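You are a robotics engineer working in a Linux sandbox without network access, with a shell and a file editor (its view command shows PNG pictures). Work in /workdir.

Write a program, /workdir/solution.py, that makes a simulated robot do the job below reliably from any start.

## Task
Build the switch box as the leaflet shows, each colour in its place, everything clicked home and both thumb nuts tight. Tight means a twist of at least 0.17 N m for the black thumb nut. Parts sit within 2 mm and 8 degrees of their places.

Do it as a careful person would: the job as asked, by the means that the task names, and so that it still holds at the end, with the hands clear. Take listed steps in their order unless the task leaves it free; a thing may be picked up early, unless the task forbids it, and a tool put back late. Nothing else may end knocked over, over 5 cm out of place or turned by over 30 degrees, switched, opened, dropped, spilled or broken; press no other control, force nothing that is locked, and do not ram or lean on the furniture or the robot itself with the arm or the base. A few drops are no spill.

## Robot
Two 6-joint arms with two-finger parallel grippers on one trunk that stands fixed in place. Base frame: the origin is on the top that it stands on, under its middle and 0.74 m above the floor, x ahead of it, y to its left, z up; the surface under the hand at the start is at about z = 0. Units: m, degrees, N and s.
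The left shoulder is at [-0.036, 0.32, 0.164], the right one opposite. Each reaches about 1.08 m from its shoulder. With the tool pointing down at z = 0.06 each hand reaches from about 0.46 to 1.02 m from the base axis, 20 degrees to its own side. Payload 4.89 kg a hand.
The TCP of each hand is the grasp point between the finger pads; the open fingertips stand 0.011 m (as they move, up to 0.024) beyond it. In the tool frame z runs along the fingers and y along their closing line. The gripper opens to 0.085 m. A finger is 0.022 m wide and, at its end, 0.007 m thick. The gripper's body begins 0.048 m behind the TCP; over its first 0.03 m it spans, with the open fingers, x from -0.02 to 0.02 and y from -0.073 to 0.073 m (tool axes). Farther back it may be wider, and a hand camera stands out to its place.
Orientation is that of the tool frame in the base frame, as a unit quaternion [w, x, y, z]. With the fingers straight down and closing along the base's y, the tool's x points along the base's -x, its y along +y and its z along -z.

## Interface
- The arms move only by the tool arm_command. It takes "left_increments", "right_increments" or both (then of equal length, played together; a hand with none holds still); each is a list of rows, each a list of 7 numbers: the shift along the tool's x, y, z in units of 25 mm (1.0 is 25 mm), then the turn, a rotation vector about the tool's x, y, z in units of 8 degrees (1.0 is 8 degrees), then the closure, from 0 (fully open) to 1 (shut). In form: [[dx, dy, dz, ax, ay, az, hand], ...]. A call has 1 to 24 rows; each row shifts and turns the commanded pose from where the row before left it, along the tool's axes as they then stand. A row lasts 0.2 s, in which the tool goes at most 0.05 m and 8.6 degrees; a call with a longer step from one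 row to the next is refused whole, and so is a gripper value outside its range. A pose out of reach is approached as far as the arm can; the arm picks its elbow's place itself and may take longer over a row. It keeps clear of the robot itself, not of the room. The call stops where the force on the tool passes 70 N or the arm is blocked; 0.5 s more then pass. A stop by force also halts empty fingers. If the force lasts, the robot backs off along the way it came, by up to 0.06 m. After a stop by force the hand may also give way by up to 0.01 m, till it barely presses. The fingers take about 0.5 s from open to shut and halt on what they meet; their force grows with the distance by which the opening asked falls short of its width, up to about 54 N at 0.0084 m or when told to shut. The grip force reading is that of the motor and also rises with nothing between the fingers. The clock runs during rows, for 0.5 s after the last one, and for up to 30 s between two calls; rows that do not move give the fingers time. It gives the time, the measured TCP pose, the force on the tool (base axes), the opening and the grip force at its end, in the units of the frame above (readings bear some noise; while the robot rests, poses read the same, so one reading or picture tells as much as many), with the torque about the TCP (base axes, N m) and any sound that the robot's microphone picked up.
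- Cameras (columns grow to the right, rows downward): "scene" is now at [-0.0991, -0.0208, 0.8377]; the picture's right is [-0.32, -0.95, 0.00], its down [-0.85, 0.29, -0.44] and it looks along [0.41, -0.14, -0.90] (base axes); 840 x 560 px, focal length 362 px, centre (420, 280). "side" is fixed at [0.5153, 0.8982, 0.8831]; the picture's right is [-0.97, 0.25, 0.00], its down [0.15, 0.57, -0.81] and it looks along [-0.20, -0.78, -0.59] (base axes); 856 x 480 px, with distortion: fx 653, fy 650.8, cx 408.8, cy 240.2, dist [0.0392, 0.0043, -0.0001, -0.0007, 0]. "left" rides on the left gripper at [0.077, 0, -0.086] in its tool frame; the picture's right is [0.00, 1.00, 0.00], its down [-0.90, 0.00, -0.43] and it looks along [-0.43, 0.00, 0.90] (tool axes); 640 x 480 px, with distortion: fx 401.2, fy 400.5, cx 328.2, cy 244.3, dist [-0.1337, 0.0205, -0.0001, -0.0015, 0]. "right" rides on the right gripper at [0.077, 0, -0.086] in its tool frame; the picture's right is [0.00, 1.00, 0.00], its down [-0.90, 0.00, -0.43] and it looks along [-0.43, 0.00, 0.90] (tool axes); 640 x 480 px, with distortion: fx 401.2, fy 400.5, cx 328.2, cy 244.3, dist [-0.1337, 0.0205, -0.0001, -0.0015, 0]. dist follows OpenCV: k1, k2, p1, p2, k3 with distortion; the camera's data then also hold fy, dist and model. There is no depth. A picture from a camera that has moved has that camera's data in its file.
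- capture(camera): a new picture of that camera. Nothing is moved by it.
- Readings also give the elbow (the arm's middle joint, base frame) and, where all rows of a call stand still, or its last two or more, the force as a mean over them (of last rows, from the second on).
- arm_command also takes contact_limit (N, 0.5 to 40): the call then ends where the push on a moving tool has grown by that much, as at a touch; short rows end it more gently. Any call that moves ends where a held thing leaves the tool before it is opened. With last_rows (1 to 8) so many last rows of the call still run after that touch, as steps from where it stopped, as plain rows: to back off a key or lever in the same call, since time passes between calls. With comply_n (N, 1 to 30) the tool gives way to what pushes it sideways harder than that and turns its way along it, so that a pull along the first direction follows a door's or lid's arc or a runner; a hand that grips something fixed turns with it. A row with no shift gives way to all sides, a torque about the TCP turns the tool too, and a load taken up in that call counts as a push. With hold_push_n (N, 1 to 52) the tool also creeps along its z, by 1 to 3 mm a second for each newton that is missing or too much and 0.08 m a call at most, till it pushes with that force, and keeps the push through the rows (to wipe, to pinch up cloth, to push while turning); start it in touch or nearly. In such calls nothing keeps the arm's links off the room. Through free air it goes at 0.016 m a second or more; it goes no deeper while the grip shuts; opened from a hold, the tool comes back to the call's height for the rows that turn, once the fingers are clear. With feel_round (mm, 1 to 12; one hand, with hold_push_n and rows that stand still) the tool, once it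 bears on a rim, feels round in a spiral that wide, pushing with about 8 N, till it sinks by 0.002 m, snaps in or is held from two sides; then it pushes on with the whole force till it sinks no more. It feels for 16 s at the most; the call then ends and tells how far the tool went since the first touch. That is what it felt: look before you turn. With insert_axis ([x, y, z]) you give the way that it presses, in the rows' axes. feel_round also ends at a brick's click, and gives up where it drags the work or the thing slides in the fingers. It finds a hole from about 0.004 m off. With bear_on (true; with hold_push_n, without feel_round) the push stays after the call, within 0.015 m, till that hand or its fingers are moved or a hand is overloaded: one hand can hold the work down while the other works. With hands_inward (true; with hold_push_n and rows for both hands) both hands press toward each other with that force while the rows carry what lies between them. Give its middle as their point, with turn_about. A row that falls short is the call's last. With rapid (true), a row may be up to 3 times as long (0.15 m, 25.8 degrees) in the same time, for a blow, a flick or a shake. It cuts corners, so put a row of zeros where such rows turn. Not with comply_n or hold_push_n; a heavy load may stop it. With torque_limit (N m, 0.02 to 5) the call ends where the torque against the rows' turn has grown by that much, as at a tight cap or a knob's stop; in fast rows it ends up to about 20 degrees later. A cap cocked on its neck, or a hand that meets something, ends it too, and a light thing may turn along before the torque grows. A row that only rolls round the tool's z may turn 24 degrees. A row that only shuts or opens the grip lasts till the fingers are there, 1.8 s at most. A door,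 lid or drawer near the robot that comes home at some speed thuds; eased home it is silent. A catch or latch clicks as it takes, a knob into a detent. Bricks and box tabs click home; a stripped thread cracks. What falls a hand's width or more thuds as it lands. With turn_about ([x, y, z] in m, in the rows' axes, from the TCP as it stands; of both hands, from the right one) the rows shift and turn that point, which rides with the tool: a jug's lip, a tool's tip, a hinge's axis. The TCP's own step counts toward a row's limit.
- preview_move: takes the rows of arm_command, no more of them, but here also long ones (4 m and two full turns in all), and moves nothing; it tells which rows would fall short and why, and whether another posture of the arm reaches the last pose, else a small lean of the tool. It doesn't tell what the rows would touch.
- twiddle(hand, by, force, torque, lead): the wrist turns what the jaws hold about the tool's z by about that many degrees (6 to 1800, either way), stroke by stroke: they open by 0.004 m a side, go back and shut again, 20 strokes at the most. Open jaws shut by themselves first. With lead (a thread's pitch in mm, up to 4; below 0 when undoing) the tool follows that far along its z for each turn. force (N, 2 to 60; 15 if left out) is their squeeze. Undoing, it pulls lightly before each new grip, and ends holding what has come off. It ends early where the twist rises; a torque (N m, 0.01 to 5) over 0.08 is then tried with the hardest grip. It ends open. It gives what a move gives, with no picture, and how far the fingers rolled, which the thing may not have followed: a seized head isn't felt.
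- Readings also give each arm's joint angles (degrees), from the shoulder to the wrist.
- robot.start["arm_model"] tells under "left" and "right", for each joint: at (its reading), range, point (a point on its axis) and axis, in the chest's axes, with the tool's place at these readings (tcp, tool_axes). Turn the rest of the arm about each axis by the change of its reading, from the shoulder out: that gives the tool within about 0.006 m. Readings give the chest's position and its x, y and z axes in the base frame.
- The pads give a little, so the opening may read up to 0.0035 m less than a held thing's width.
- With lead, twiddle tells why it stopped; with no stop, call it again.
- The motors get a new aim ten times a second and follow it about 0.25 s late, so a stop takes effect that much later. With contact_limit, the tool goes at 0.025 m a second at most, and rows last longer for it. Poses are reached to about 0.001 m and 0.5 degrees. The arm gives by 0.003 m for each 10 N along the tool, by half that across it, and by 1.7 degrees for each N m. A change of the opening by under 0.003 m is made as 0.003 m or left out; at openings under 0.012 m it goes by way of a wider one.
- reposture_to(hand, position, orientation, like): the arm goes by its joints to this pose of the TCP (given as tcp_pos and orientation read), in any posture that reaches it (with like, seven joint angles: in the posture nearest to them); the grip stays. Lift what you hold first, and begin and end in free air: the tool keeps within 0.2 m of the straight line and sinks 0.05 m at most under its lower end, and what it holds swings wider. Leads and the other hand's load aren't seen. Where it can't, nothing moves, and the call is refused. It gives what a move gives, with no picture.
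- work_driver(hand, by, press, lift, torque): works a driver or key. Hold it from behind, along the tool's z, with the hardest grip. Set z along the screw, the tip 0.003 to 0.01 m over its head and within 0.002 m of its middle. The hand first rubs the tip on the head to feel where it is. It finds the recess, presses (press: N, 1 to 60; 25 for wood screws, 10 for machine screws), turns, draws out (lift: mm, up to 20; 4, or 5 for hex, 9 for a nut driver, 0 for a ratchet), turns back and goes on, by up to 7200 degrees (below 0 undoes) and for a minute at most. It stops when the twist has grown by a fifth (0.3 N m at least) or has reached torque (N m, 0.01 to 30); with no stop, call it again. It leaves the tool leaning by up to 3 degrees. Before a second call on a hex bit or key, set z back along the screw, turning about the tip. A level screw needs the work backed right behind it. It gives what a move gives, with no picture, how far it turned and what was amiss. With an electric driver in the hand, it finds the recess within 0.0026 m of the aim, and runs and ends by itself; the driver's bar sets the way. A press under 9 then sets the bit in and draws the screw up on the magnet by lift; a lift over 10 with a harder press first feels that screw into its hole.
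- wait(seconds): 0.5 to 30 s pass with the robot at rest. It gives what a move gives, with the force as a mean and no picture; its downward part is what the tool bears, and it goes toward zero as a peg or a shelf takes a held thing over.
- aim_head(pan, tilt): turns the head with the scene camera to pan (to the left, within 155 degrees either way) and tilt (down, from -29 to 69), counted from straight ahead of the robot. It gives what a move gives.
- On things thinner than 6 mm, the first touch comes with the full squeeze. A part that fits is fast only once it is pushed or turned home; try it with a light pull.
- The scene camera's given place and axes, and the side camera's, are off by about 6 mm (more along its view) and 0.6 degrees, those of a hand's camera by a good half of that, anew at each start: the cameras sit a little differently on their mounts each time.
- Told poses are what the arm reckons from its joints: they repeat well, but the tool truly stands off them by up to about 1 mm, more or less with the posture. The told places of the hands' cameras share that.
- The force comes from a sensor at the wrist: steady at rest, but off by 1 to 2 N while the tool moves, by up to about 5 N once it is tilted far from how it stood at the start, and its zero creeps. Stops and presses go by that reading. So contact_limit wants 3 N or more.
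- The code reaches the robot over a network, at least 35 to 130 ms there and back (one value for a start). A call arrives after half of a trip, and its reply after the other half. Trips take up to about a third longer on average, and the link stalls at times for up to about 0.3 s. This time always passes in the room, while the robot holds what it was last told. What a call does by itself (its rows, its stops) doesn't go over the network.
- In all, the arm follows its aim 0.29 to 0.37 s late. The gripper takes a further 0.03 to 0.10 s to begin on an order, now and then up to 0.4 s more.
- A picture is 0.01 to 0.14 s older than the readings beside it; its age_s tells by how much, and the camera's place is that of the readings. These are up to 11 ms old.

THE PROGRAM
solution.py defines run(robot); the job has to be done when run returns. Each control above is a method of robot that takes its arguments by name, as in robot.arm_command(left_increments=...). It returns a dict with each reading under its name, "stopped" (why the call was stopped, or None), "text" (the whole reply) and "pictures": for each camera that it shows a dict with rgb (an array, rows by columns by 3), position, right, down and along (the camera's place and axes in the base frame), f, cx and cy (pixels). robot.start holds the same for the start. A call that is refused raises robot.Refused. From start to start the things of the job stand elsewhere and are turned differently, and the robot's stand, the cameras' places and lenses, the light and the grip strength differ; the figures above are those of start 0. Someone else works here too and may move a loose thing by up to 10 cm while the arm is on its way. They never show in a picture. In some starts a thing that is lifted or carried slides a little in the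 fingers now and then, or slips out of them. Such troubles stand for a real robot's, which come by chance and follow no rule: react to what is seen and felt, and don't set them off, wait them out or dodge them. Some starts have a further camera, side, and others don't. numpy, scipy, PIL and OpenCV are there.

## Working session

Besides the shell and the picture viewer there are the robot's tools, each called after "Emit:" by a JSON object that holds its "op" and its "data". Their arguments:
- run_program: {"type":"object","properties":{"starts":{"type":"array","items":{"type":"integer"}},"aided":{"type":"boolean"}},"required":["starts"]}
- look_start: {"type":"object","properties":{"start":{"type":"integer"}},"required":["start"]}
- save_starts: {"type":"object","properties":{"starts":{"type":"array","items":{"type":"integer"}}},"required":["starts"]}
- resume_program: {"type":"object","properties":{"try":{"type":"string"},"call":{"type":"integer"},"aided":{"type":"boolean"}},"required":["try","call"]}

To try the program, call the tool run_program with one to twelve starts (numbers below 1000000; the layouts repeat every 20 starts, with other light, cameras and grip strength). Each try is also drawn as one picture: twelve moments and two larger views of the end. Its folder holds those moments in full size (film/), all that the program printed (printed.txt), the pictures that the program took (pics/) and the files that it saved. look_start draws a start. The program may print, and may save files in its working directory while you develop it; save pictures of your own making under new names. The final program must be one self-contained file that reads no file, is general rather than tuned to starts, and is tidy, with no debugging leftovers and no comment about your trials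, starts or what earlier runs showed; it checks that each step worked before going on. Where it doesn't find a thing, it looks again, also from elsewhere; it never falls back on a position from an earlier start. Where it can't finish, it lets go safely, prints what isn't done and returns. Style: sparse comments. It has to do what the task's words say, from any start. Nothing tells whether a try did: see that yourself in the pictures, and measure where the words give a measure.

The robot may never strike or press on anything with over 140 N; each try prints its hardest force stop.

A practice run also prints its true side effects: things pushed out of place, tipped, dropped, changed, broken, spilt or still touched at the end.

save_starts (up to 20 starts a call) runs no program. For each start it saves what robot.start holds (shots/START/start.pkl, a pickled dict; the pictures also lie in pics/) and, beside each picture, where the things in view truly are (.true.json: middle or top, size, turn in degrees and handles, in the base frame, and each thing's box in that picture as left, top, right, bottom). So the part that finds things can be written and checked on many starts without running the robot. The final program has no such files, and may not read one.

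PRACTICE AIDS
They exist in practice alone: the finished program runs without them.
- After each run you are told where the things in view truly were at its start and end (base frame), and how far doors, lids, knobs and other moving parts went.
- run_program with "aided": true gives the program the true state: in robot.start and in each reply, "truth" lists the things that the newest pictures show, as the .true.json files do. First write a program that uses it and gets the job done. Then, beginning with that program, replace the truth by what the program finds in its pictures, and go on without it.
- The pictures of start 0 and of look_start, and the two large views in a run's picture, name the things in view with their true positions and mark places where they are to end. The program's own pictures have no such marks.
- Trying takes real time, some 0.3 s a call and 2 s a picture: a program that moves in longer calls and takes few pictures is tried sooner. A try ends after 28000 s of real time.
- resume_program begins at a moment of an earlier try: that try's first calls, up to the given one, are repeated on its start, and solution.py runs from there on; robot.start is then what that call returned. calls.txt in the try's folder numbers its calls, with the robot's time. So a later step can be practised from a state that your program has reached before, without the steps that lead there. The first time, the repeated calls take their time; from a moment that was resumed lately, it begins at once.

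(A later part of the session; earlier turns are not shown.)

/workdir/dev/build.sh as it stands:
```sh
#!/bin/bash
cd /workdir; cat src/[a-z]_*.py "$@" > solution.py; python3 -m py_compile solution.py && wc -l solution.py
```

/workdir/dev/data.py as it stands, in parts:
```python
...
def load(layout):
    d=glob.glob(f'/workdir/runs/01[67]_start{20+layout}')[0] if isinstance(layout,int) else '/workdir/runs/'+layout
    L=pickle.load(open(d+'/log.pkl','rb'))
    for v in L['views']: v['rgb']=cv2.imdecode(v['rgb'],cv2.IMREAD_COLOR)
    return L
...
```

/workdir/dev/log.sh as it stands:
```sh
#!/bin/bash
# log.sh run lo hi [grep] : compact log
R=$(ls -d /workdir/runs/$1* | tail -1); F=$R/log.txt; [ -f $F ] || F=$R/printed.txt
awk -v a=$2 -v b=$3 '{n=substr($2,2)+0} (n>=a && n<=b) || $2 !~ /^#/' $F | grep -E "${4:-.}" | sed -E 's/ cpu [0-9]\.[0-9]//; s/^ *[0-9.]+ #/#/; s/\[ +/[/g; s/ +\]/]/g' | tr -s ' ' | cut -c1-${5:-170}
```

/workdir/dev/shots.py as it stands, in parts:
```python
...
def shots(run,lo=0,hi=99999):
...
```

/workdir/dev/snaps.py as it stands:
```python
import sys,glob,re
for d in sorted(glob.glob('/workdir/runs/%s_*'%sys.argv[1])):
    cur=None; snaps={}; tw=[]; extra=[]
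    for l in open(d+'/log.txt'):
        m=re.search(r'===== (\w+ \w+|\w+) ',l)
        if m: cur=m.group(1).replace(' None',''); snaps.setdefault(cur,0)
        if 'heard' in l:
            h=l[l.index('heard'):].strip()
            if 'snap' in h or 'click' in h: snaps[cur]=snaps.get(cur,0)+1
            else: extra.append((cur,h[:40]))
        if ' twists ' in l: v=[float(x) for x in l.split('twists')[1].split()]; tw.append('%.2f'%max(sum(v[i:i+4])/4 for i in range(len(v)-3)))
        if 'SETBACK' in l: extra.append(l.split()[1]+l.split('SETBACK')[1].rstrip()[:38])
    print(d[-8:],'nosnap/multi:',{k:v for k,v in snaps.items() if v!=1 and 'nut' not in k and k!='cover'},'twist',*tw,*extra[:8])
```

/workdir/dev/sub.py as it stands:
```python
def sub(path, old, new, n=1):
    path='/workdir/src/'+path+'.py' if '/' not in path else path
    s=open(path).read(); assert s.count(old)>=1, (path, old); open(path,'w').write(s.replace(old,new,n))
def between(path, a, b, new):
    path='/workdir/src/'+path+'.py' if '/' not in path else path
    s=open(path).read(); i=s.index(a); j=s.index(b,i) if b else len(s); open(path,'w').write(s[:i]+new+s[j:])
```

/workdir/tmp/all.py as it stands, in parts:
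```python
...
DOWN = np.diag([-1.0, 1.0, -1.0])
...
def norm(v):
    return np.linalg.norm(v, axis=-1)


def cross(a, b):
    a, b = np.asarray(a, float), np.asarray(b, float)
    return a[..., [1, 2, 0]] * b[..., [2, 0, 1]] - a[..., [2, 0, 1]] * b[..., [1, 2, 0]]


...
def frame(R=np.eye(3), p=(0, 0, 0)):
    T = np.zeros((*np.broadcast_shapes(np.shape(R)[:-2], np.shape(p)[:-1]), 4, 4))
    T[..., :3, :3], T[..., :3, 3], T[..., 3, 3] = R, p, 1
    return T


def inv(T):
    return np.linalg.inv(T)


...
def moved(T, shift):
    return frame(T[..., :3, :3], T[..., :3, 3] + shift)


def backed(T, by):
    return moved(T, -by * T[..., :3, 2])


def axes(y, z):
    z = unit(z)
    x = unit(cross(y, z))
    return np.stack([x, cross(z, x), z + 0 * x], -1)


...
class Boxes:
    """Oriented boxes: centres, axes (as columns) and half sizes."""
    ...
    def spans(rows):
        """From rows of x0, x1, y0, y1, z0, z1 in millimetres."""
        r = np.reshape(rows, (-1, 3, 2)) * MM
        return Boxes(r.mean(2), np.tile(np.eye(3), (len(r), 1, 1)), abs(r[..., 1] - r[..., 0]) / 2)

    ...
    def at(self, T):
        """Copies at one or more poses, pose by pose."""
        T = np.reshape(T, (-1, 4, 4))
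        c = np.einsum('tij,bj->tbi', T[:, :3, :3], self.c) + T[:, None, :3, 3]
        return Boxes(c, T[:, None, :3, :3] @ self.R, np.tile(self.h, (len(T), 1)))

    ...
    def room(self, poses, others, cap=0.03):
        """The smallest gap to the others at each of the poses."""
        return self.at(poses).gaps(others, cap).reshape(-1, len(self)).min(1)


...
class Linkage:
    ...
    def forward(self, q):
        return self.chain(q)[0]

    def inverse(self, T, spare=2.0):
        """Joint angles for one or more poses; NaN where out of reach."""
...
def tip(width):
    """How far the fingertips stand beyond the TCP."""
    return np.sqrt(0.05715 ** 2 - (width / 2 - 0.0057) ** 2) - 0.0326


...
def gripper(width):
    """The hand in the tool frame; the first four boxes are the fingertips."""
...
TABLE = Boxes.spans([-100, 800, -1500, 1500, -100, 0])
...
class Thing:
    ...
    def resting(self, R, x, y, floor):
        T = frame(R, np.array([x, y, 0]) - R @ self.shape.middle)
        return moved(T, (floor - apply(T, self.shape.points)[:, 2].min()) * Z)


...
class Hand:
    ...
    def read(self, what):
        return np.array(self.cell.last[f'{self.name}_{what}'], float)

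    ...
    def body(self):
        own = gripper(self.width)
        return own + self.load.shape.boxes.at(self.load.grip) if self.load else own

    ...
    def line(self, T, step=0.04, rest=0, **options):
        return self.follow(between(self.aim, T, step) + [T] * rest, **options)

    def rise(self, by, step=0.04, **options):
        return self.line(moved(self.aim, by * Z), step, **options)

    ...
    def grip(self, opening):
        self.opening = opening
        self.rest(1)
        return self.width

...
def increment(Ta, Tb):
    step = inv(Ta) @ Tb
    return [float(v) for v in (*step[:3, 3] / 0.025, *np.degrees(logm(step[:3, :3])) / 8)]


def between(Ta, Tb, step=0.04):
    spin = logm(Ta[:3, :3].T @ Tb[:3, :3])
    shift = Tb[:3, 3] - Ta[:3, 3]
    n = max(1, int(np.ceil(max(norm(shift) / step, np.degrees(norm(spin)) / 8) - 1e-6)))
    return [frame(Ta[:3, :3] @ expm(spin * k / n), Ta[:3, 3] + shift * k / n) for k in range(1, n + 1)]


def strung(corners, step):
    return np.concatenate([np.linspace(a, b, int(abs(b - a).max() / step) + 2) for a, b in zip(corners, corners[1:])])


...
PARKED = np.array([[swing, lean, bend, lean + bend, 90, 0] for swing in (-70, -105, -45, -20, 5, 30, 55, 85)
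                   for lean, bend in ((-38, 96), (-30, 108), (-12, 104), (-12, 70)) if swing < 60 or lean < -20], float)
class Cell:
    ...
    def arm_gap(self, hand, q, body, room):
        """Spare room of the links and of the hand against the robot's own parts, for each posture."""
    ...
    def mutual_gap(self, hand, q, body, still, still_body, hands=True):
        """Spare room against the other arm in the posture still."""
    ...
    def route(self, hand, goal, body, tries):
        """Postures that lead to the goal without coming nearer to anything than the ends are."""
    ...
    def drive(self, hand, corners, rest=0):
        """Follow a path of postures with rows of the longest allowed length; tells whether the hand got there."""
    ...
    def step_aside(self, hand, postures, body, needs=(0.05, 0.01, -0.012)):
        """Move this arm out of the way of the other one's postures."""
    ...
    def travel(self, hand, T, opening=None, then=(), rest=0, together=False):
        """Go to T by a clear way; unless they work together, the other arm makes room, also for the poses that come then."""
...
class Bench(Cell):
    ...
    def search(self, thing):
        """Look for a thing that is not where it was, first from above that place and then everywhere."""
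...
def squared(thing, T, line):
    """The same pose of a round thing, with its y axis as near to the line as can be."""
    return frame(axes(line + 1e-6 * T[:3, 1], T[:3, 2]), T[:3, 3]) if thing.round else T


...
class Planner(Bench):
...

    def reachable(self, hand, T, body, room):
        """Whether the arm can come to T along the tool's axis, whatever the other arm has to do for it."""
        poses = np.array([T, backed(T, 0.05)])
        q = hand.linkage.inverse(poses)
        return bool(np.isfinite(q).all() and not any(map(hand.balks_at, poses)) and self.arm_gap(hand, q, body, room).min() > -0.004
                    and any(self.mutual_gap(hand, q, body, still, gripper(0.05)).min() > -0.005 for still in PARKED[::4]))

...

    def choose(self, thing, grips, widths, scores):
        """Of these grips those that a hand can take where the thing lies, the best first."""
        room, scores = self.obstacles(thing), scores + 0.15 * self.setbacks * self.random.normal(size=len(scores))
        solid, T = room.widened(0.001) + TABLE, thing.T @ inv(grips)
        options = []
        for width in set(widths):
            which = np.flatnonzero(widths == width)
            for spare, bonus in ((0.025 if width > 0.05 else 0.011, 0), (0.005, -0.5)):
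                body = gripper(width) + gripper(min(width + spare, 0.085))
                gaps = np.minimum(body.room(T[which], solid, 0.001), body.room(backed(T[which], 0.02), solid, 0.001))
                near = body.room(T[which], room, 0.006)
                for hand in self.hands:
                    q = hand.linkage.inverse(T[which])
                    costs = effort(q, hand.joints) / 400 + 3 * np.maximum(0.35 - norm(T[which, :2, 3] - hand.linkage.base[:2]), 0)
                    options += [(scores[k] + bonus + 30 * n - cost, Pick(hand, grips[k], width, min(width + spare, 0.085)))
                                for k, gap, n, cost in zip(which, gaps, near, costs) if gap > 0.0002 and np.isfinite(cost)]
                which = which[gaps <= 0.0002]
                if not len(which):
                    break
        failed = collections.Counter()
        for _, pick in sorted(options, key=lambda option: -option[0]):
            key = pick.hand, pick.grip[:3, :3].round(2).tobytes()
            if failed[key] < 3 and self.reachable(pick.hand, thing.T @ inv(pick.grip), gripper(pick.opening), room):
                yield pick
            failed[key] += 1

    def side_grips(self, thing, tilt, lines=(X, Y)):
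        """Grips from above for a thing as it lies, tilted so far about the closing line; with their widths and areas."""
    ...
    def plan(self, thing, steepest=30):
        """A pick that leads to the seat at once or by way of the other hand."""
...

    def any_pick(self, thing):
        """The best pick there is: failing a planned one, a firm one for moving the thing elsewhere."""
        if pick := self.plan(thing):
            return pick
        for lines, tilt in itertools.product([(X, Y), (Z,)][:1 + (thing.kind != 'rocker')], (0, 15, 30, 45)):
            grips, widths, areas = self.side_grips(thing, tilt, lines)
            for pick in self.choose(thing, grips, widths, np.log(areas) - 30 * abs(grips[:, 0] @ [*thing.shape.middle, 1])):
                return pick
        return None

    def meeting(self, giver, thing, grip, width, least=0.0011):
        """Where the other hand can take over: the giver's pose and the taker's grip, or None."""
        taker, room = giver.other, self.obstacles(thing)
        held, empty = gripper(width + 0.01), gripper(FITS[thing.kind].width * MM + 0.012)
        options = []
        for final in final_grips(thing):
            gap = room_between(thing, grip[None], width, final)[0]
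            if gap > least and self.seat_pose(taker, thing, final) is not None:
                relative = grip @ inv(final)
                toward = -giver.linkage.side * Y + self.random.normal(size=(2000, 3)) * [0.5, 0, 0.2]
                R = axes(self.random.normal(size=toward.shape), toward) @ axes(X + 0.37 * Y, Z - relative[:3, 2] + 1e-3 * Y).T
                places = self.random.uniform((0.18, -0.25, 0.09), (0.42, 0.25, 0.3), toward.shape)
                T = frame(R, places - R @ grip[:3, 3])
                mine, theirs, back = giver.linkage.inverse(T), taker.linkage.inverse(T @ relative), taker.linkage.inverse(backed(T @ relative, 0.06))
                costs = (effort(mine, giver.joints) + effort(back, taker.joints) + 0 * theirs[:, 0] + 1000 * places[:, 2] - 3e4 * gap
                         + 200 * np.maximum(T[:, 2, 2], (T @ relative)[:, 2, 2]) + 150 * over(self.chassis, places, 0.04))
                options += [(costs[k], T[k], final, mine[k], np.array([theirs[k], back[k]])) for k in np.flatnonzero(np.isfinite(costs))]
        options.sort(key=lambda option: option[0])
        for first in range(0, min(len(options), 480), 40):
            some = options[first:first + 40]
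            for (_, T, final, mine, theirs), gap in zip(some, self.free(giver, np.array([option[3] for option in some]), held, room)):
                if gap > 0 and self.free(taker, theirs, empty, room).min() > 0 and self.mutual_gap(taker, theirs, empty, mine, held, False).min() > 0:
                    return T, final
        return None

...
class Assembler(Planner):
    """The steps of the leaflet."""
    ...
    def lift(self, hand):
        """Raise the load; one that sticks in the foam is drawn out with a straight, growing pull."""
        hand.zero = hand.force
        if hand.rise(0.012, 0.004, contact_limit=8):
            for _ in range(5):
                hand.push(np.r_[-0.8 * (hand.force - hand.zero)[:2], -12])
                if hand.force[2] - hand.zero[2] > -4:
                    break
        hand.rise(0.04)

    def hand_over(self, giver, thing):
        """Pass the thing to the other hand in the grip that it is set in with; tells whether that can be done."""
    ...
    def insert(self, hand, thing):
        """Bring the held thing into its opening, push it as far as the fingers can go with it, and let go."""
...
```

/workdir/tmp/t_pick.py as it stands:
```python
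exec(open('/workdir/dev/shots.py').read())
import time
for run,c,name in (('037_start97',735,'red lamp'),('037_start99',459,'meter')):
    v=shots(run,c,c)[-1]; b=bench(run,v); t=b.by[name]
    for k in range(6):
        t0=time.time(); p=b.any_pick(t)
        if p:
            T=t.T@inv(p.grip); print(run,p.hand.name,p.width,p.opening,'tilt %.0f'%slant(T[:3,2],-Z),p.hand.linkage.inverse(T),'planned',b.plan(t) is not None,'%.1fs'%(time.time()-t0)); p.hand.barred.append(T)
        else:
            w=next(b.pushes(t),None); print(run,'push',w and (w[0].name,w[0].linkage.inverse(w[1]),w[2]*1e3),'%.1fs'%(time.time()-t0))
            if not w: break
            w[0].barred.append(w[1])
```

View /workdir/tmp/m.png

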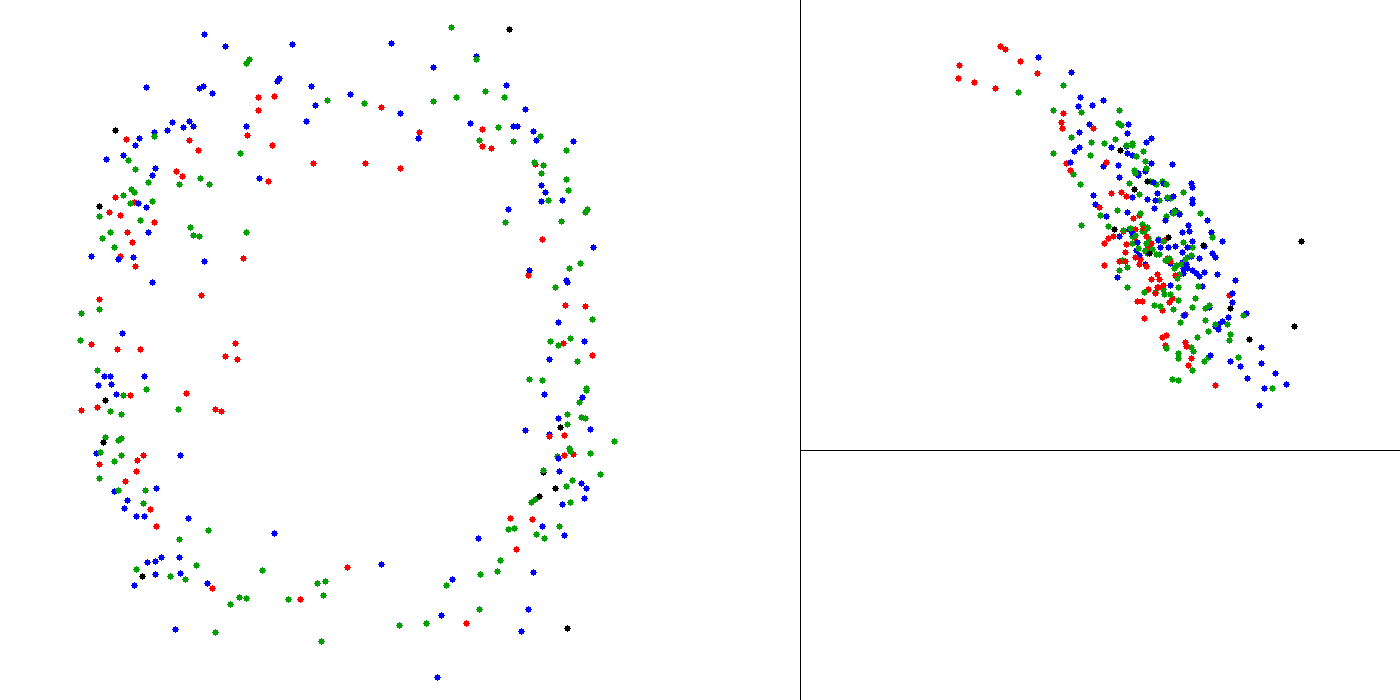

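```bash
cd /workdir; export OMP_NUM_THREADS=1 OPENBLAS_NUM_THREADS=1; cat > tmp/t_guard6.py <<'E'
exec(open('/workdir/dev/shots.py').read())
D,zs,rows=pickle.load(open('tmp/D.pkl','rb')); B=np.array([.06,-.4202,0])
g=np.array(list(itertools.product(np.linspace(-1,1,5),np.linspace(-1,1,5),np.linspace(-1,1,13))))
def prof(T,w):
    bx=gripper(w).at(T); P=(bx.c[:,None]+np.einsum('bij,bkj->bki',bx.R,g*bx.h[:,None])).reshape(-1,3)-B
    r=norm(P[:,:2]); k=np.clip((P[:,2]/.01).astype(int),0,25); out=np.full(26,.3); np.minimum.at(out,k,r); 
    p=P[r.argmin()]; return out*1e3,np.degrees(np.arctan2(p[1],p[0]))
F=np.array([prof(T[0],w)[0] for _,T,w in rows]); Bd=np.array([prof(T[1],w)[0] for _,T,w in rows]); az=np.array([prof(T[1],w)[1] for _,T,w in rows])
for p in (0,2,5,10,20): print(p,np.percentile(F,p,axis=0).round(0)[:22])
env=np.percentile(F,3,axis=0); gap=(Bd-env)[:,:22]; m=gap.min(1); print(np.percentile(m,[0,10,50,75,90,100]).round(1))
for k in range(22):
    s=gap.argmin(1)==k
    if s.sum(): print(k*10,s.sum(),np.percentile(Bd[s,k],[0,25,50,75,100]).round())
s=gap.argmin(1)<4
for a in range(-30,100,10):
    t=s&(az>=a)&(az<a+10)
    if t.sum(): print('az',a,t.sum(),np.percentile(Bd[t,:4].min(1),[0,25,50,75,100]).round())
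E
python3 tmp/t_guard6.py
```

```text
0 [77. 73. 71. 84. 85. 88. 84. 82. 79. 76. 67. 65. 69. 63. 64. 65. 67. 69. 74. 77. 95. 98.]
2 [ 88.  80.  81.  89.  92.  91.  91.  88.  84.  82.  77.  78.  77.  75.  68.  70.  73.  76.  82.  91. 112. 132.]
5 [ 91.  84.  84.  91.  94.  94.  93.  92.  89.  86.  84.  82.  81.  78.  75.  73.  76.  81.  87. 106. 128. 300.]
10 [ 94.  86.  87.  93.  97.  97.  97.  95.  93.  91.  88.  88.  88.  86.  84.  81.  83.  87.  94. 120. 170. 300.]
20 [ 98.  89.  90.  97. 100. 100. 100.  99.  98.  97.  96.  99.  98.  98.  95.  95.  96. 101. 111. 154. 300. 300.]
[-52.4  -8.8   2.1   5.5   8.4  68.4]
0 27 [ 74.  84.  89.  92. 106.]
10 80 [70. 81. 84. 86. 97.]
20 24 [77. 79. 83. 87. 91.]
30 78 [ 82.  92.  96.  97. 130.]
40 67 [ 82.  90.  95.  97. 104.]
50 50 [ 87.  90.  95.  97. 133.]
60 65 [ 83.  92.  96.  99. 159.]
70 12 [ 80.  89.  92.  94. 125.]
80 11 [ 77.  80.  95. 119. 133.]
90 15 [ 72.  80.  83.  85. 109.]
100 12 [ 64.  70.  77.  87. 135.]
110 10 [67. 71. 75. 76. 92.]
120 8 [66. 74. 76. 78. 79.]
130 8 [60. 62. 66. 68. 81.]
140 8 [63. 64. 65. 66. 67.]
150 10 [66. 67. 70. 73. 92.]
160 1 [66. 66. 66. 66. 66.]
170 1 [76. 76. 76. 76. 76.]
180 15 [ 71.  76.  79.  86. 153.]
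190 14 [ 73.  81.  87.  92. 128.]
200 15 [ 93.  97. 114. 147. 154.]
210 15 [ 95. 117. 122. 132. 164.]
az -30 7 [ 83.  91.  97. 107. 129.]
az -20 12 [ 83.  86.  87.  94. 100.]
az -10 26 [ 78.  86.  88.  95. 126.]
az 0 22 [79. 82. 86. 93. 97.]
az 10 17 [70. 77. 78. 83. 91.]
az 20 17 [68. 78. 80. 83. 87.]
az 30 19 [71. 83. 86. 90. 94.]
az 40 29 [79. 84. 87. 90. 99.]
az 50 24 [ 80.  85.  88.  96. 101.]
az 60 22 [78. 84. 87. 91. 97.]
az 70 7 [76. 83. 87. 91. 92.]
az 80 3 [75. 80. 86. 89. 92.]
az 90 1 [85. 85. 85. 85. 85.]
```

```bash
cd /workdir; export OMP_NUM_THREADS=1 OPENBLAS_NUM_THREADS=1; cat > tmp/t_guard7.py <<'E'
exec(open('/workdir/dev/shots.py').read())
from scipy.optimize import least_squares
D,zs,rows=pickle.load(open('tmp/D.pkl','rb')); B=np.array([.06,-.4202,0])
keep=[i for i in range(len(rows)) if D[i,1,:14].min()<D[i,1,16:].min() and D[i,1,10]<112]
T=np.array([frame(rows[i][1][1][:3,:3],rows[i][1][:,:3,3].mean(0)-B) for i in keep]); W=np.array([rows[i][2] for i in keep])
def pts(a,b,s=.5,c=0): return np.stack([np.einsum('nij,nj->ni',T[:,:3,:3],np.c_[0*W+j*c,k*(W*s+a),b+tip(W)])+T[:,:3,3] for k in (-1,1) for j in (-1,1)],1)
def cap(P,z0,z1): return norm(P-np.stack([0*P[...,0],0*P[...,0],np.clip(P[...,2],z0,z1)],-1))
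def show(n,f,x0):
    r=least_squares(f,x0,loss='soft_l1',f_scale=.002); print(n,(r.x*1e3).round(1),'rms %.1f'%(r.fun.std()*1e3),(np.percentile(r.fun,[1,10,25,75,90,99])*1e3).round(1)); return r
show('one point',lambda x:cap(pts(x[0],x[1]),x[2],x[2]).min(1)-x[3],[.004,-.01,.05,.1])
show('one point capsule',lambda x:cap(pts(x[0],x[1]),x[2],.2).min(1)-x[3],[.004,-.01,.05,.1])
show('two points',lambda x:np.minimum(cap(pts(x[0],x[1]),x[2],x[2]).min(1)-x[3],cap(pts(x[4],x[5]),x[2],x[2]).min(1)-x[6]),[.004,-.01,.05,.1,.004,-.03,.1])
show('corners',lambda x:np.minimum(cap(pts(x[0],x[1],c=x[7]),x[2],x[2]).min(1)-x[3],cap(pts(x[4],x[5],c=x[7]),x[2],x[2]).min(1)-x[6]),[.004,-.01,.05,.1,.004,-.03,.1,.008])
r=show('corners+xy',lambda x:cap(pts(x[0],x[1],c=x[4])-[x[5],x[6],0],x[2],x[2]).min(1)-x[3],[.004,-.01,.05,.1,.008,0,0])
az=np.degrees(np.arctan2(T[:,1,3],T[:,0,3]))
for a in range(-30,100,10):
    t=(az>=a)&(az<a+10)
    if t.sum(): print('az',a,t.sum(),np.percentile(r.fun[t]*1e3,[0,25,50,75,100]).round())
import re
data=pickle.load(open('runs/040_start99/guard.pkl','rb'))
for d in data[:400:40]: print(d[-1][:230])
E
python3 tmp/t_guard7.py
```

```text
one point [  3.  -19.6  89.4 124.8] rms 4.7 [-11.6  -6.9  -3.1   2.6   4.8  10.9]
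one point capsule [  3.  -19.6  89.4 124.8] rms 4.7 [-11.6  -6.9  -3.1   2.6   4.8  10.9]
two points [  3.  -19.6  89.4 124.8   7.5 -30.3 103.6] rms 4.7 [-11.6  -6.9  -3.1   2.6   4.8  10.9]
corners [  6.6 -13.1  87.5 115.2  19.7 -42.7 110.2   7.2] rms 4.5 [-11.4  -6.8  -3.    2.6   4.8   8.3]
corners+xy [  5.7 -18.1  90.5 122.    3.9  -1.3  -0.8] rms 4.7 [-11.8  -6.5  -3.    2.6   5.1  11.2]
az -30 3 [1. 2. 4. 6. 9.]
az -20 27 [-11.  -1.   1.   2.  15.]
az -10 28 [-4.  1.  2.  4. 11.]
az 0 23 [-4. -1.  0.  2.  7.]
az 10 39 [-12.  -7.  -4.  -1.   4.]
az 20 32 [-14.  -7.  -6.  -2.   8.]
az 30 34 [-12.  -3.  -2.   1.  11.]
az 40 31 [-5. -1.  1.  4.  9.]
az 50 31 [-2.  1.  3.  5.  8.]
az 60 28 [-8. -1.  1.  2. 12.]
az 70 24 [-13.  -6.  -1.   2.   8.]
az 80 1 [1. 1. 1. 1. 1.]
az 90 3 [-8. -6. -5. -4. -3.]
left hand would fall short: row 18, 19, 20, 21, 22 (row 18: the arm would meet the robot's body; short by 0.003 m and 0.0 degrees; no clear posture reaches the last pose from here)
every row is in reach
left hand would fall short: row 15, 16, 17, 18, 19, 20, 21, 22 (row 15: the arm would meet the robot's body; short by 0.005 m and 0.0 degrees; no clear posture reaches the last pose from here)
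left hand would fall short: row 20, 21, 22 (row 20: the arm would meet the robot's body; short by 0.004 m and 0.0 degrees; no clear posture reaches the last pose from here)
every row is in reach
left hand would fall short: row 19, 20, 21, 22 (row 19: the arm would meet the other arm; short by 0.003 m and 0.0 degrees; no clear posture reaches the last pose from here)
left hand would fall short: row 19, 20, 21, 22 (row 19: the arm would meet the robot's body; short by 0.003 m and 0.0 degrees; no clear posture reaches the last pose from here)
right hand would fall short: row 19, 20, 21, 22 (row 19: the arm would meet the robot's body; short by 0.006 m and 0.0 degrees; no clear posture reaches the last pose from here)
right hand would fall short: row 16, 17, 18, 19, 20, 21, 22 (row 16: the arm would meet the robot's body; short by 0.004 m and 0.0 degrees; no clear posture reaches the last pose from here)
right hand would fall short: row 18, 19, 20, 21, 22 (row 18: the arm would meet the robot's body; short by 0.006 m and 0.0 degrees; no clear posture reaches the last pose from here)
```

```bash
cd /workdir; export OMP_NUM_THREADS=1 OPENBLAS_NUM_THREADS=1; cat > dev/x_guard4.py <<'E'


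def run(robot):
    import re
    b=Assembler(robot); L,R=b.hands; np.set_printoptions(suppress=True,precision=1,linewidth=200)
    b.furniture=Boxes.spans([[660,900,-1500,1500,0,1500],[450,700,-900,900,0,270]])
    for h in b.hands:
        x,_,z=h.aim[:3,3]; h.rise(max(.33-z,0)); h.line(moved(h.aim,min(.52-x,0)*X))
    t=[p for p in b.parts if p.name=='red lamp'][0]
    t.T=t.resting(axes(Y,[-.96,.25,.1]),.11963,-.32657,0); t.T=squared(t,t.T,cross(Z,t.T[:3,2]))
    for hand,home in ((L,(0.27,-0.25,0.25)),(R,(0.35,-0.3,0.2))):
        o=hand.other; still=np.array([70 if o is R else -45,-30,90,60,90,0.])
        b.step_aside(hand,strung([o.joints,still],8),o.body())
        if c:=b.route(o,still,o.body(),100): b.drive(o,c)
        b.travel(hand,frame(DOWN,home),together=True)
        for lines,tilt in itertools.product([(X,Y),(Z,)],(15,30,45,55,62,68)):
            grips,widths,areas=b.side_grips(t,tilt,lines); opts=[]
            for g,w,a in zip(grips,widths,areas):
                T=t.T@inv(g); body=gripper(w+.005); q=hand.linkage.inverse(np.array([T,backed(T,.05)]))
                if np.isfinite(q).all() and body.room(T,TABLE)[0]>.0002:
                    opts.append((min(b.arm_gap(hand,q,body,Boxes()).min(),b.mutual_gap(hand,q,body,o.joints,o.body()).min()),T,w,a,q))
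            opts.sort(key=lambda x:-x[0]); res=[]
            for g,T,w,a,q in opts[:10]:
                if g<-.03: break
                if abs(hand.width-w-.005)>.003: hand.grip(w+.005)
                up=hand.linkage.inverse(moved(backed(T,.05),.04*Z)); up=up if np.isfinite(up).all() else q[1]
                chain=[hand.aim,*hand.linkage.forward(np.linspace(hand.joints,up,8)[1:]),*between(backed(T,.04),T,.003)]
                r=robot.preview_move(**{hand.name+'_increments':[increment(x,c)+[float(1-hand.opening/.085)] for x,c in zip(chain,chain[1:])]})
                m=re.search(r'\(row (\d+): ([^;]*)',r['text'])
                res.append('%.0f/a%.0f:%s'%(g*1e3,a*1e6,'%d%s'%(len(chain)-int(m[1]),m[2][-4:]) if m else 'OK'))
            print(hand.name,len(lines),tilt,*res)
E
dev/build.sh dev/x_guard4.py
```

```text
2186 solution.py
```

Emit:
{"op": "run_program", "data": {"starts": [97]}}

```text
start 97: the program ran to its end; ended at 38 s after 129 calls; force stops 0; side effects: none; picture: runs/041_start97/film.png
truly, at the start (base frame, m): steel chassis middle [0.239, 0.137, 0.036], turned -8.0 degrees; grey cover middle [0.314, 0.302, 0.028], turned -134.0 degrees; brown blade fuse middle [0.434, -0.249, 0.002], turned -106.0 degrees; red blade fuse middle [0.3, 0.044, 0.002], turned 85.0 degrees; blue blade fuse middle [0.31, -0.063, 0.002], turned 127.0 degrees; yellow blade fuse middle [0.239, -0.065, 0.002], turned 12.0 degrees; plug-in relay middle [0.312, -0.385, 0.008], turned -40.0 degrees; black thumb nut middle [0.187, -0.391, 0.008], turned -129.0 degrees; black thumb nut middle [0.266, -0.199, 0.021], turned -129.0 degrees; panel voltmeter middle [0.388, -0.282, 0.011], turned -76.0 degrees; red rocker switch middle [0.062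, -0.207, 0.007], turned 108.0 degrees; green rocker switch middle [0.311, -0.129, 0.022], turned 0.0 degrees; yellow rocker switch middle [0.154, -0.043, 0.007], turned 57.0 degrees; blue rocker switch middle [0.139, -0.116, 0.007], turned -74.0 degrees; red pilot lamp middle [0.119, -0.327, 0.006], turned -15.0 degrees; green pilot lamp middle [0.236, 0.053, 0.006], turned -118.0 degrees
truly, at the end (base frame, m): steel chassis middle [0.239, 0.137, 0.036], turned -8.0 degrees; grey cover middle [0.314, 0.302, 0.028], turned -134.0 degrees; brown blade fuse middle [0.434, -0.249, 0.002], turned -106.0 degrees; red blade fuse middle [0.3, 0.044, 0.002], turned 85.0 degrees; blue blade fuse middle [0.31, -0.063, 0.002], turned 127.0 degrees; yellow blade fuse middle [0.239, -0.065, 0.002], turned 12.0 degrees; plug-in relay middle [0.312, -0.385, 0.008], turned -40.0 degrees; black thumb nut middle [0.187, -0.391, 0.008], turned -129.0 degrees; black thumb nut middle [0.266, -0.199, 0.021], turned -129.0 degrees; panel voltmeter middle [0.388, -0.282, 0.011], turned -76.0 degrees; red rocker switch middle [0.062, -0.207, 0.007], turned 108.0 degrees; green rocker switch middle [0.311, -0.129, 0.022], turned 0.0 degrees; yellow rocker switch middle [0.154, -0.043, 0.007], turned 57.0 degrees; blue rocker switch middle [0.139, -0.116, 0.007], turned -74.0 degrees; red pilot lamp middle [0.119, -0.327, 0.006], turned -15.0 degrees; green pilot lamp middle [0.236, 0.053, 0.006], turned -118.0 degrees
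left 2 15 -25/a7:14body -25/a7:14body -26/a10:14body -26/a10:14body -26/a12:14body -26/a12:14body -27/a15:14body -27/a15:14body -28/a18:14body -28/a18:14body
left 2 30 -20/a8:10body -20/a8:10body -20/a10:11body -20/a10:11body -21/a7:11body -21/a7:11body -21/a13:11body -21/a13:12body -21/a10:12body -21/a10:12body
left 2 45 -13/a8:OK -13/a8:6body -13/a8:OK -13/a8:7body -13/a11:7body -13/a11:OK -14/a11:OK -14/a11:8body -14/a8:OK -14/a8:8body
left 2 55 -11/a7:OK -12/a10:OK -12/a10:OK -12/a10:OK -12/a13:OK -13/a14:OK -13/a12:3body -13/a17:OK -13/a17:OK -13/a13:7body
left 2 62
left 2 68
left 1 15 -13/a8:11body -14/a9:12body -15/a10:14body -16/a11:14body -17/a7:14body -17/a12:14body -17/a8:14body -18/a13:14body -18/a9:14body -18/a13:14body
left 1 30 -15/a7:7body -15/a7:7body -16/a10:8body -16/a10:7body -17/a7:8body -17/a7:8body -17/a12:8body -17/a12:8body -18/a9:8body -18/a9:8body
left 1 45 -14/a11:OK -14/a11:OK -15/a9:OK -15/a9:OK -16/a9:OK -16/a9:OK
left 1 55 -12/a11:OK -13/a9:OK -13/a9:OK
left 1 62 -26/a7:OK -27/a9:OK -27/a12:OK -27/a9:OK
left 1 68
right 2 15
right 2 30
right 2 45
right 2 55 -23/a7:OK -24/a10:OK -25/a10:OK -25/a10:OK -26/a13:OK -26/a14:OK -27/a12:OK -27/a17:OK -28/a17:OK -28/a13:OK
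right 2 62 -12/a7:OK -12/a9:OK -12/a9:OK -12/a12:OK -13/a9:OK -13/a13:OK -13/a13:OK -13/a16:OK -13/a10:1body -14/a17:OK
right 2 68 -11/a8:OK -12/a7:OK -12/a12:OK -13/a9:OK -13/a15:OK -14/a10:OK -14/a16:OK -15/a11:OK -15/a17:OK
right 1 15
right 1 30
right 1 45 -15/a11:OK -15/a11:OK -16/a9:OK -16/a9:OK -17/a9:OK -17/a9:OK
right 1 55 -13/a11:OK -14/a9:OK -14/a9:OK
right 1 62 -11/a7:OK -11/a12:OK -12/a9:OK -13/a9:OK
right 1 68
```

```bash
cd /workdir; export OMP_NUM_THREADS=1 OPENBLAS_NUM_THREADS=1; cat > tmp/e3.py <<'E'
import sys; sys.path.insert(0,'/workdir/dev')
from sub import *
sub('h_grasp',"def reachable(self, hand, T, body, room):","def reachable(self, hand, T, body, room, tight=False):")
sub('h_grasp',"gripper(0.05)).min() > -0.005 for still in PARKED[::4]))","gripper(0.05)).min() > -0.005 - 0.009 * tight for still in PARKED[::4]))")
sub('h_grasp',"def choose(self, thing, grips, widths, scores):","def choose(self, thing, grips, widths, scores, tight=False):")
sub('h_grasp',"for spare, bonus in ((0.025 if width > 0.05 else 0.011, 0), (0.005, -0.5)):","for spare, bonus in ((0.025 if width > 0.05 else 0.011, 0), (0.005, -0.5))[tight:]:")
sub('h_grasp',"gripper(pick.opening), room):\n                yield pick","gripper(pick.opening), room, tight):\n                yield pick")
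between('h_grasp','    def any_pick','    def meeting','''    def any_pick(self, thing):
        """The best pick there is: failing a planned one, a firm one for moving the thing elsewhere."""
        if pick := self.plan(thing):
            return pick
        ways = [(X, Y), (Z,)][:1 + (thing.kind != 'rocker')]
        for lines, tilt in itertools.product(ways, (0, 15, 30, 45)):
            grips, widths, areas = self.side_grips(thing, tilt, lines)
            for pick in self.choose(thing, grips, widths, np.log(areas) - 30 * abs(grips[:, 0] @ [*thing.shape.middle, 1])):
                return pick
        # Beside the foot of an arm, the robot's own guard lets only fingers in that lean far out.
        feet = [hand.linkage.base for hand in self.hands if norm((hand.linkage.base - thing.centre)[:2]) < 0.15]
        for foot, tilt, lines in itertools.product(feet, (55, 45), ways):
            grips, widths, areas = self.side_grips(thing, tilt, lines)
            for pick in self.choose(thing, grips, widths, np.log(areas) + 400 * norm((thing.T @ inv(grips))[:, :2, 3] - foot[:2]), True):
                return pick
        return None

''')
sub('i_job','''                    break
        hand.rise(0.04)
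''','''                    break
        hand.line(moved(hand.aim, 0.04 * (Z - hand.aim[:3, 2] * [1, 1, 0])))
''')
E
python3 tmp/e3.py; sed -i 's/for run,c,name in .*/for run,c,name in (("037_start97",735,"red lamp"),):/' tmp/t_pick.py; python3 tmp/t_pick.py; grep -n "reachable\|choose" dev/trace.py dev/fake.py
```

```text
037_start97 left 0.0095 0.014499999999999999 tilt 55 [61.91 65.83 39.92 61.82 52.79 32.12] planned False 1.6s
037_start97 left 0.0286 0.0336 tilt 55 [ 62.98  47.66 108.31 201.22  54.13 157.12] planned False 1.5s
037_start97 left 0.0095 0.014499999999999999 tilt 45 [  63.41   59.67   49.26   75.71   57.7  -140.79] planned False 1.5s
037_start97 push None 19.3s
```

```bash
cd /workdir; export OMP_NUM_THREADS=1 OPENBLAS_NUM_THREADS=1; cat dev/fakes.sh; timeout 560 dev/fakes.sh 17 19 0 1 2>&1 | tail -30 | cut -c1-260
```

```text
#!/bin/bash
cd /workdir; export OMP_NUM_THREADS=1 OPENBLAS_NUM_THREADS=1; rm -f tmp/fk_*
echo "$@" | tr ' ' '\n' | xargs -P2 -I{} sh -c 'python3 dev/fake.py {} > tmp/fk_{} 2>&1'
for s in "$@"; do grep -v -E '^  File "/nix|^Thread' tmp/fk_$s | head -14 | cut -c1-300; done
17 clock 701 shots 142 cpu 76 | r0.H l0.H r0.H r0.H l0.H r0 l0 l15.h.PUT.l0 r1 l0.H r0 l0.H r0.H l55n.H r0.H l0.H r0.H
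19 clock 733 shots 148 cpu 78 | r0.H l0.H r0.H l0.H l0.H r0 r0 r0 l0.h.PUT.l0 l0.H r0.H l0n.h.PUT.l0.H l0.H l0.H r0.H l30.H r0.H
   UNREACHABLE right [ 0.25 -0.61  0.02]
   UNREACHABLE right [ 0.25 -0.61  0.02]
0 clock 803 shots 148 cpu 72 | l0.H r30.h.PUT.r0.H l0.H r0.H r0.H r0 r0 l0 r15.h.PUT.r0 r0.H r0.H l0.H l0.H r0.H r0.H r0.H r15.H
1 clock 775 shots 148 cpu 54 | l0.H r0n.H l0.H l30.h.PUT.l0.H r1.H r0 l0 l0 l0 r0.H l0.H l0.H r0.H l15.h.PUT.l0.H l0.H r30.H l0.H
```

```bash
cd /workdir; python3 dev/snaps.py 037 | cut -c1-420
```

```text
start100 nosnap/multi: {} twist 0.32 0.31 #251 brown fuse it sits badly in the hand
start105 nosnap/multi: {} twist 0.29 0.32 #907 yellow lamp the grip missed
start109 nosnap/multi: {} twist 0.30 0.32 #396 brown fuse it does not go in #502 cover it sits badly in the hand #1012 yellow lamp the grip missed
start114 nosnap/multi: {} twist 0.32 0.34
_start90 nosnap/multi: {} twist 0.31 0.29 #49 blue fuse it slipped out of the finge #340 first nut it slipped out of the finge ('meter', 'heard: thud') #541 meter it slipped out of the fingers #569 meter the other hand missed it
_start91 nosnap/multi: {} twist 0.34 0.29
_start92 nosnap/multi: {} twist 0.32 0.32 #141 yellow fuse it slipped out of the fin #160 yellow fuse the grip missed #539 red rocker it slipped out of the fing #714 blue rocker it slipped out of the fin
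_start95 nosnap/multi: {} twist 0.27 0.35 #294 relay the grip missed
_start96 nosnap/multi: {} twist 0.33 0.34 ('meter', 'heard: thud') #445 meter it slipped out of the fingers #617 green rocker it could not be sighted
_start97 nosnap/multi: {'red lamp': 0} twist 0.26 0.34 #740 red lamp the grip missed #762 red lamp the grip missed #826 red lamp the grip missed #846 red lamp the grip missed #897 red lamp the grip missed #920 red lamp the grip missed #942 red lamp the grip missed #964 red lamp the grip missed
_start98 nosnap/multi: {} twist 0.31 0.30 #45 blue fuse the grip missed #544 green rocker it slipped out of the fi ('green rocker', 'heard: thud')
_start99 nosnap/multi: {'meter': 0} twist 0.29 0.33 #184 yellow fuse it is not home #464 meter the grip missed #485 meter the grip missed #507 meter the grip missed #526 meter the grip missed #576 meter the grip missed #598 meter the grip missed #622 meter the grip missed
```

```bash
cd /workdir; grep -n "UNREACH" -B6 -A3 dev/fake.py | cut -c1-220; dev/log.sh 037_start109 372 412 . 170 | cut -c1-170 | head -50
```

```text
14-    def arm_command(s,**k):
15-        h='left' if 'left_increments' in k else 'right'; rows=k[h+'_increments']
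16-        for r in rows:
17-            assert norm(np.array(r[:3]))<=2.0001 and (norm(np.array(r[3:6]))*8<=8.6 or abs(r[5])*8<=24 and abs(r[3])+abs(r[4])<1e-6),r
18-            s.T[h]=s.T[h]@frame(expm(np.radians(r[3:6])*8),np.array(r[:3])*.025)
19-        q=s.link[h].inverse(s.T[h],0); s.clock+=.2*len(rows)+.6
20:        if not np.isfinite(q).all(): print('   UNREACHABLE',h,s.T[h][:3,3]); q=np.array(s.now[h+'_joint angles'])[[0,1,3,4,5,6]]
21-        w=.085*(1-rows[-1][6]); w=max(w,s.block.get(h,0))
22-        s.now.update({h+'_tcp_pos':s.T[h][:3,3].copy(),h+'_orientation':np.roll(Rotation.from_matrix(s.T[h][:3,:3]).as_quat(),1),h+'_joint angles':np.insert(q,2,0),h+'_grip_width':w,'clock':s.clock})
23-        return dict(s.now)
#373 left 9.54 side [0.71 0.69] F [0.7 0.1 0.9]
#375 yields left -> False
#379 left 9.54 side [-0.99 0.53] F [0.8 0.2 0.8]
#381 yields left -> False
#385 left 9.34 side [0.02 0.92] F [1.2 0.2 0.8]
#387 yields left -> False
#391 left 9.44 side [0.28 -0.97] F [0.7 0.6 0.9]
#393 yields left -> False
#395 enter left brown fuse -> False
#396 SETBACK brown fuse it does not go in
#396 recover brown fuse -> None
#396 ===== brown fuse [369. -53. 16.]
#397 gauge left 1 merit 0.22 change [-4.35 0.02 1.08 -0.14 -8.36 0.14] w 5.3
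#399 register 0.82 [-0.02 0.28 -0.24 0.04 0.02 -0.09]
#399 gauge left 1 merit 0.18 change [-0.08 0.01 -0. 0. -1.66 -0.] w 5.3
#403 register 0.73 [-0.09 -0.35 0.55 0. 0.2 0.12]
#403 register 0.55 [0.79 0.2 0.58 -0.09 -0.2 -0.17]
#403 gauge left 2 merit 0.43 change [-0.72 0.2 1.16 -2.09 -2.46 -0.63] w 5.3
#407 left 6.10 side [0.5 0.21] F [1.2 0.4 -0.6]
#409 yields left -> True
#409 enter left brown fuse -> True
#412 ! heard: snap
```

```bash
cd /workdir; dev/build.sh dev/trace.py; rm -rf tmp/src042; cp -r src tmp/src042; python3 -c "import ast;ast.parse(open('solution.py').read())"; df -h /workdir | tail -1
```

```text
2305 solution.py
/dev/vda        252G   12G   70G  15% /
```

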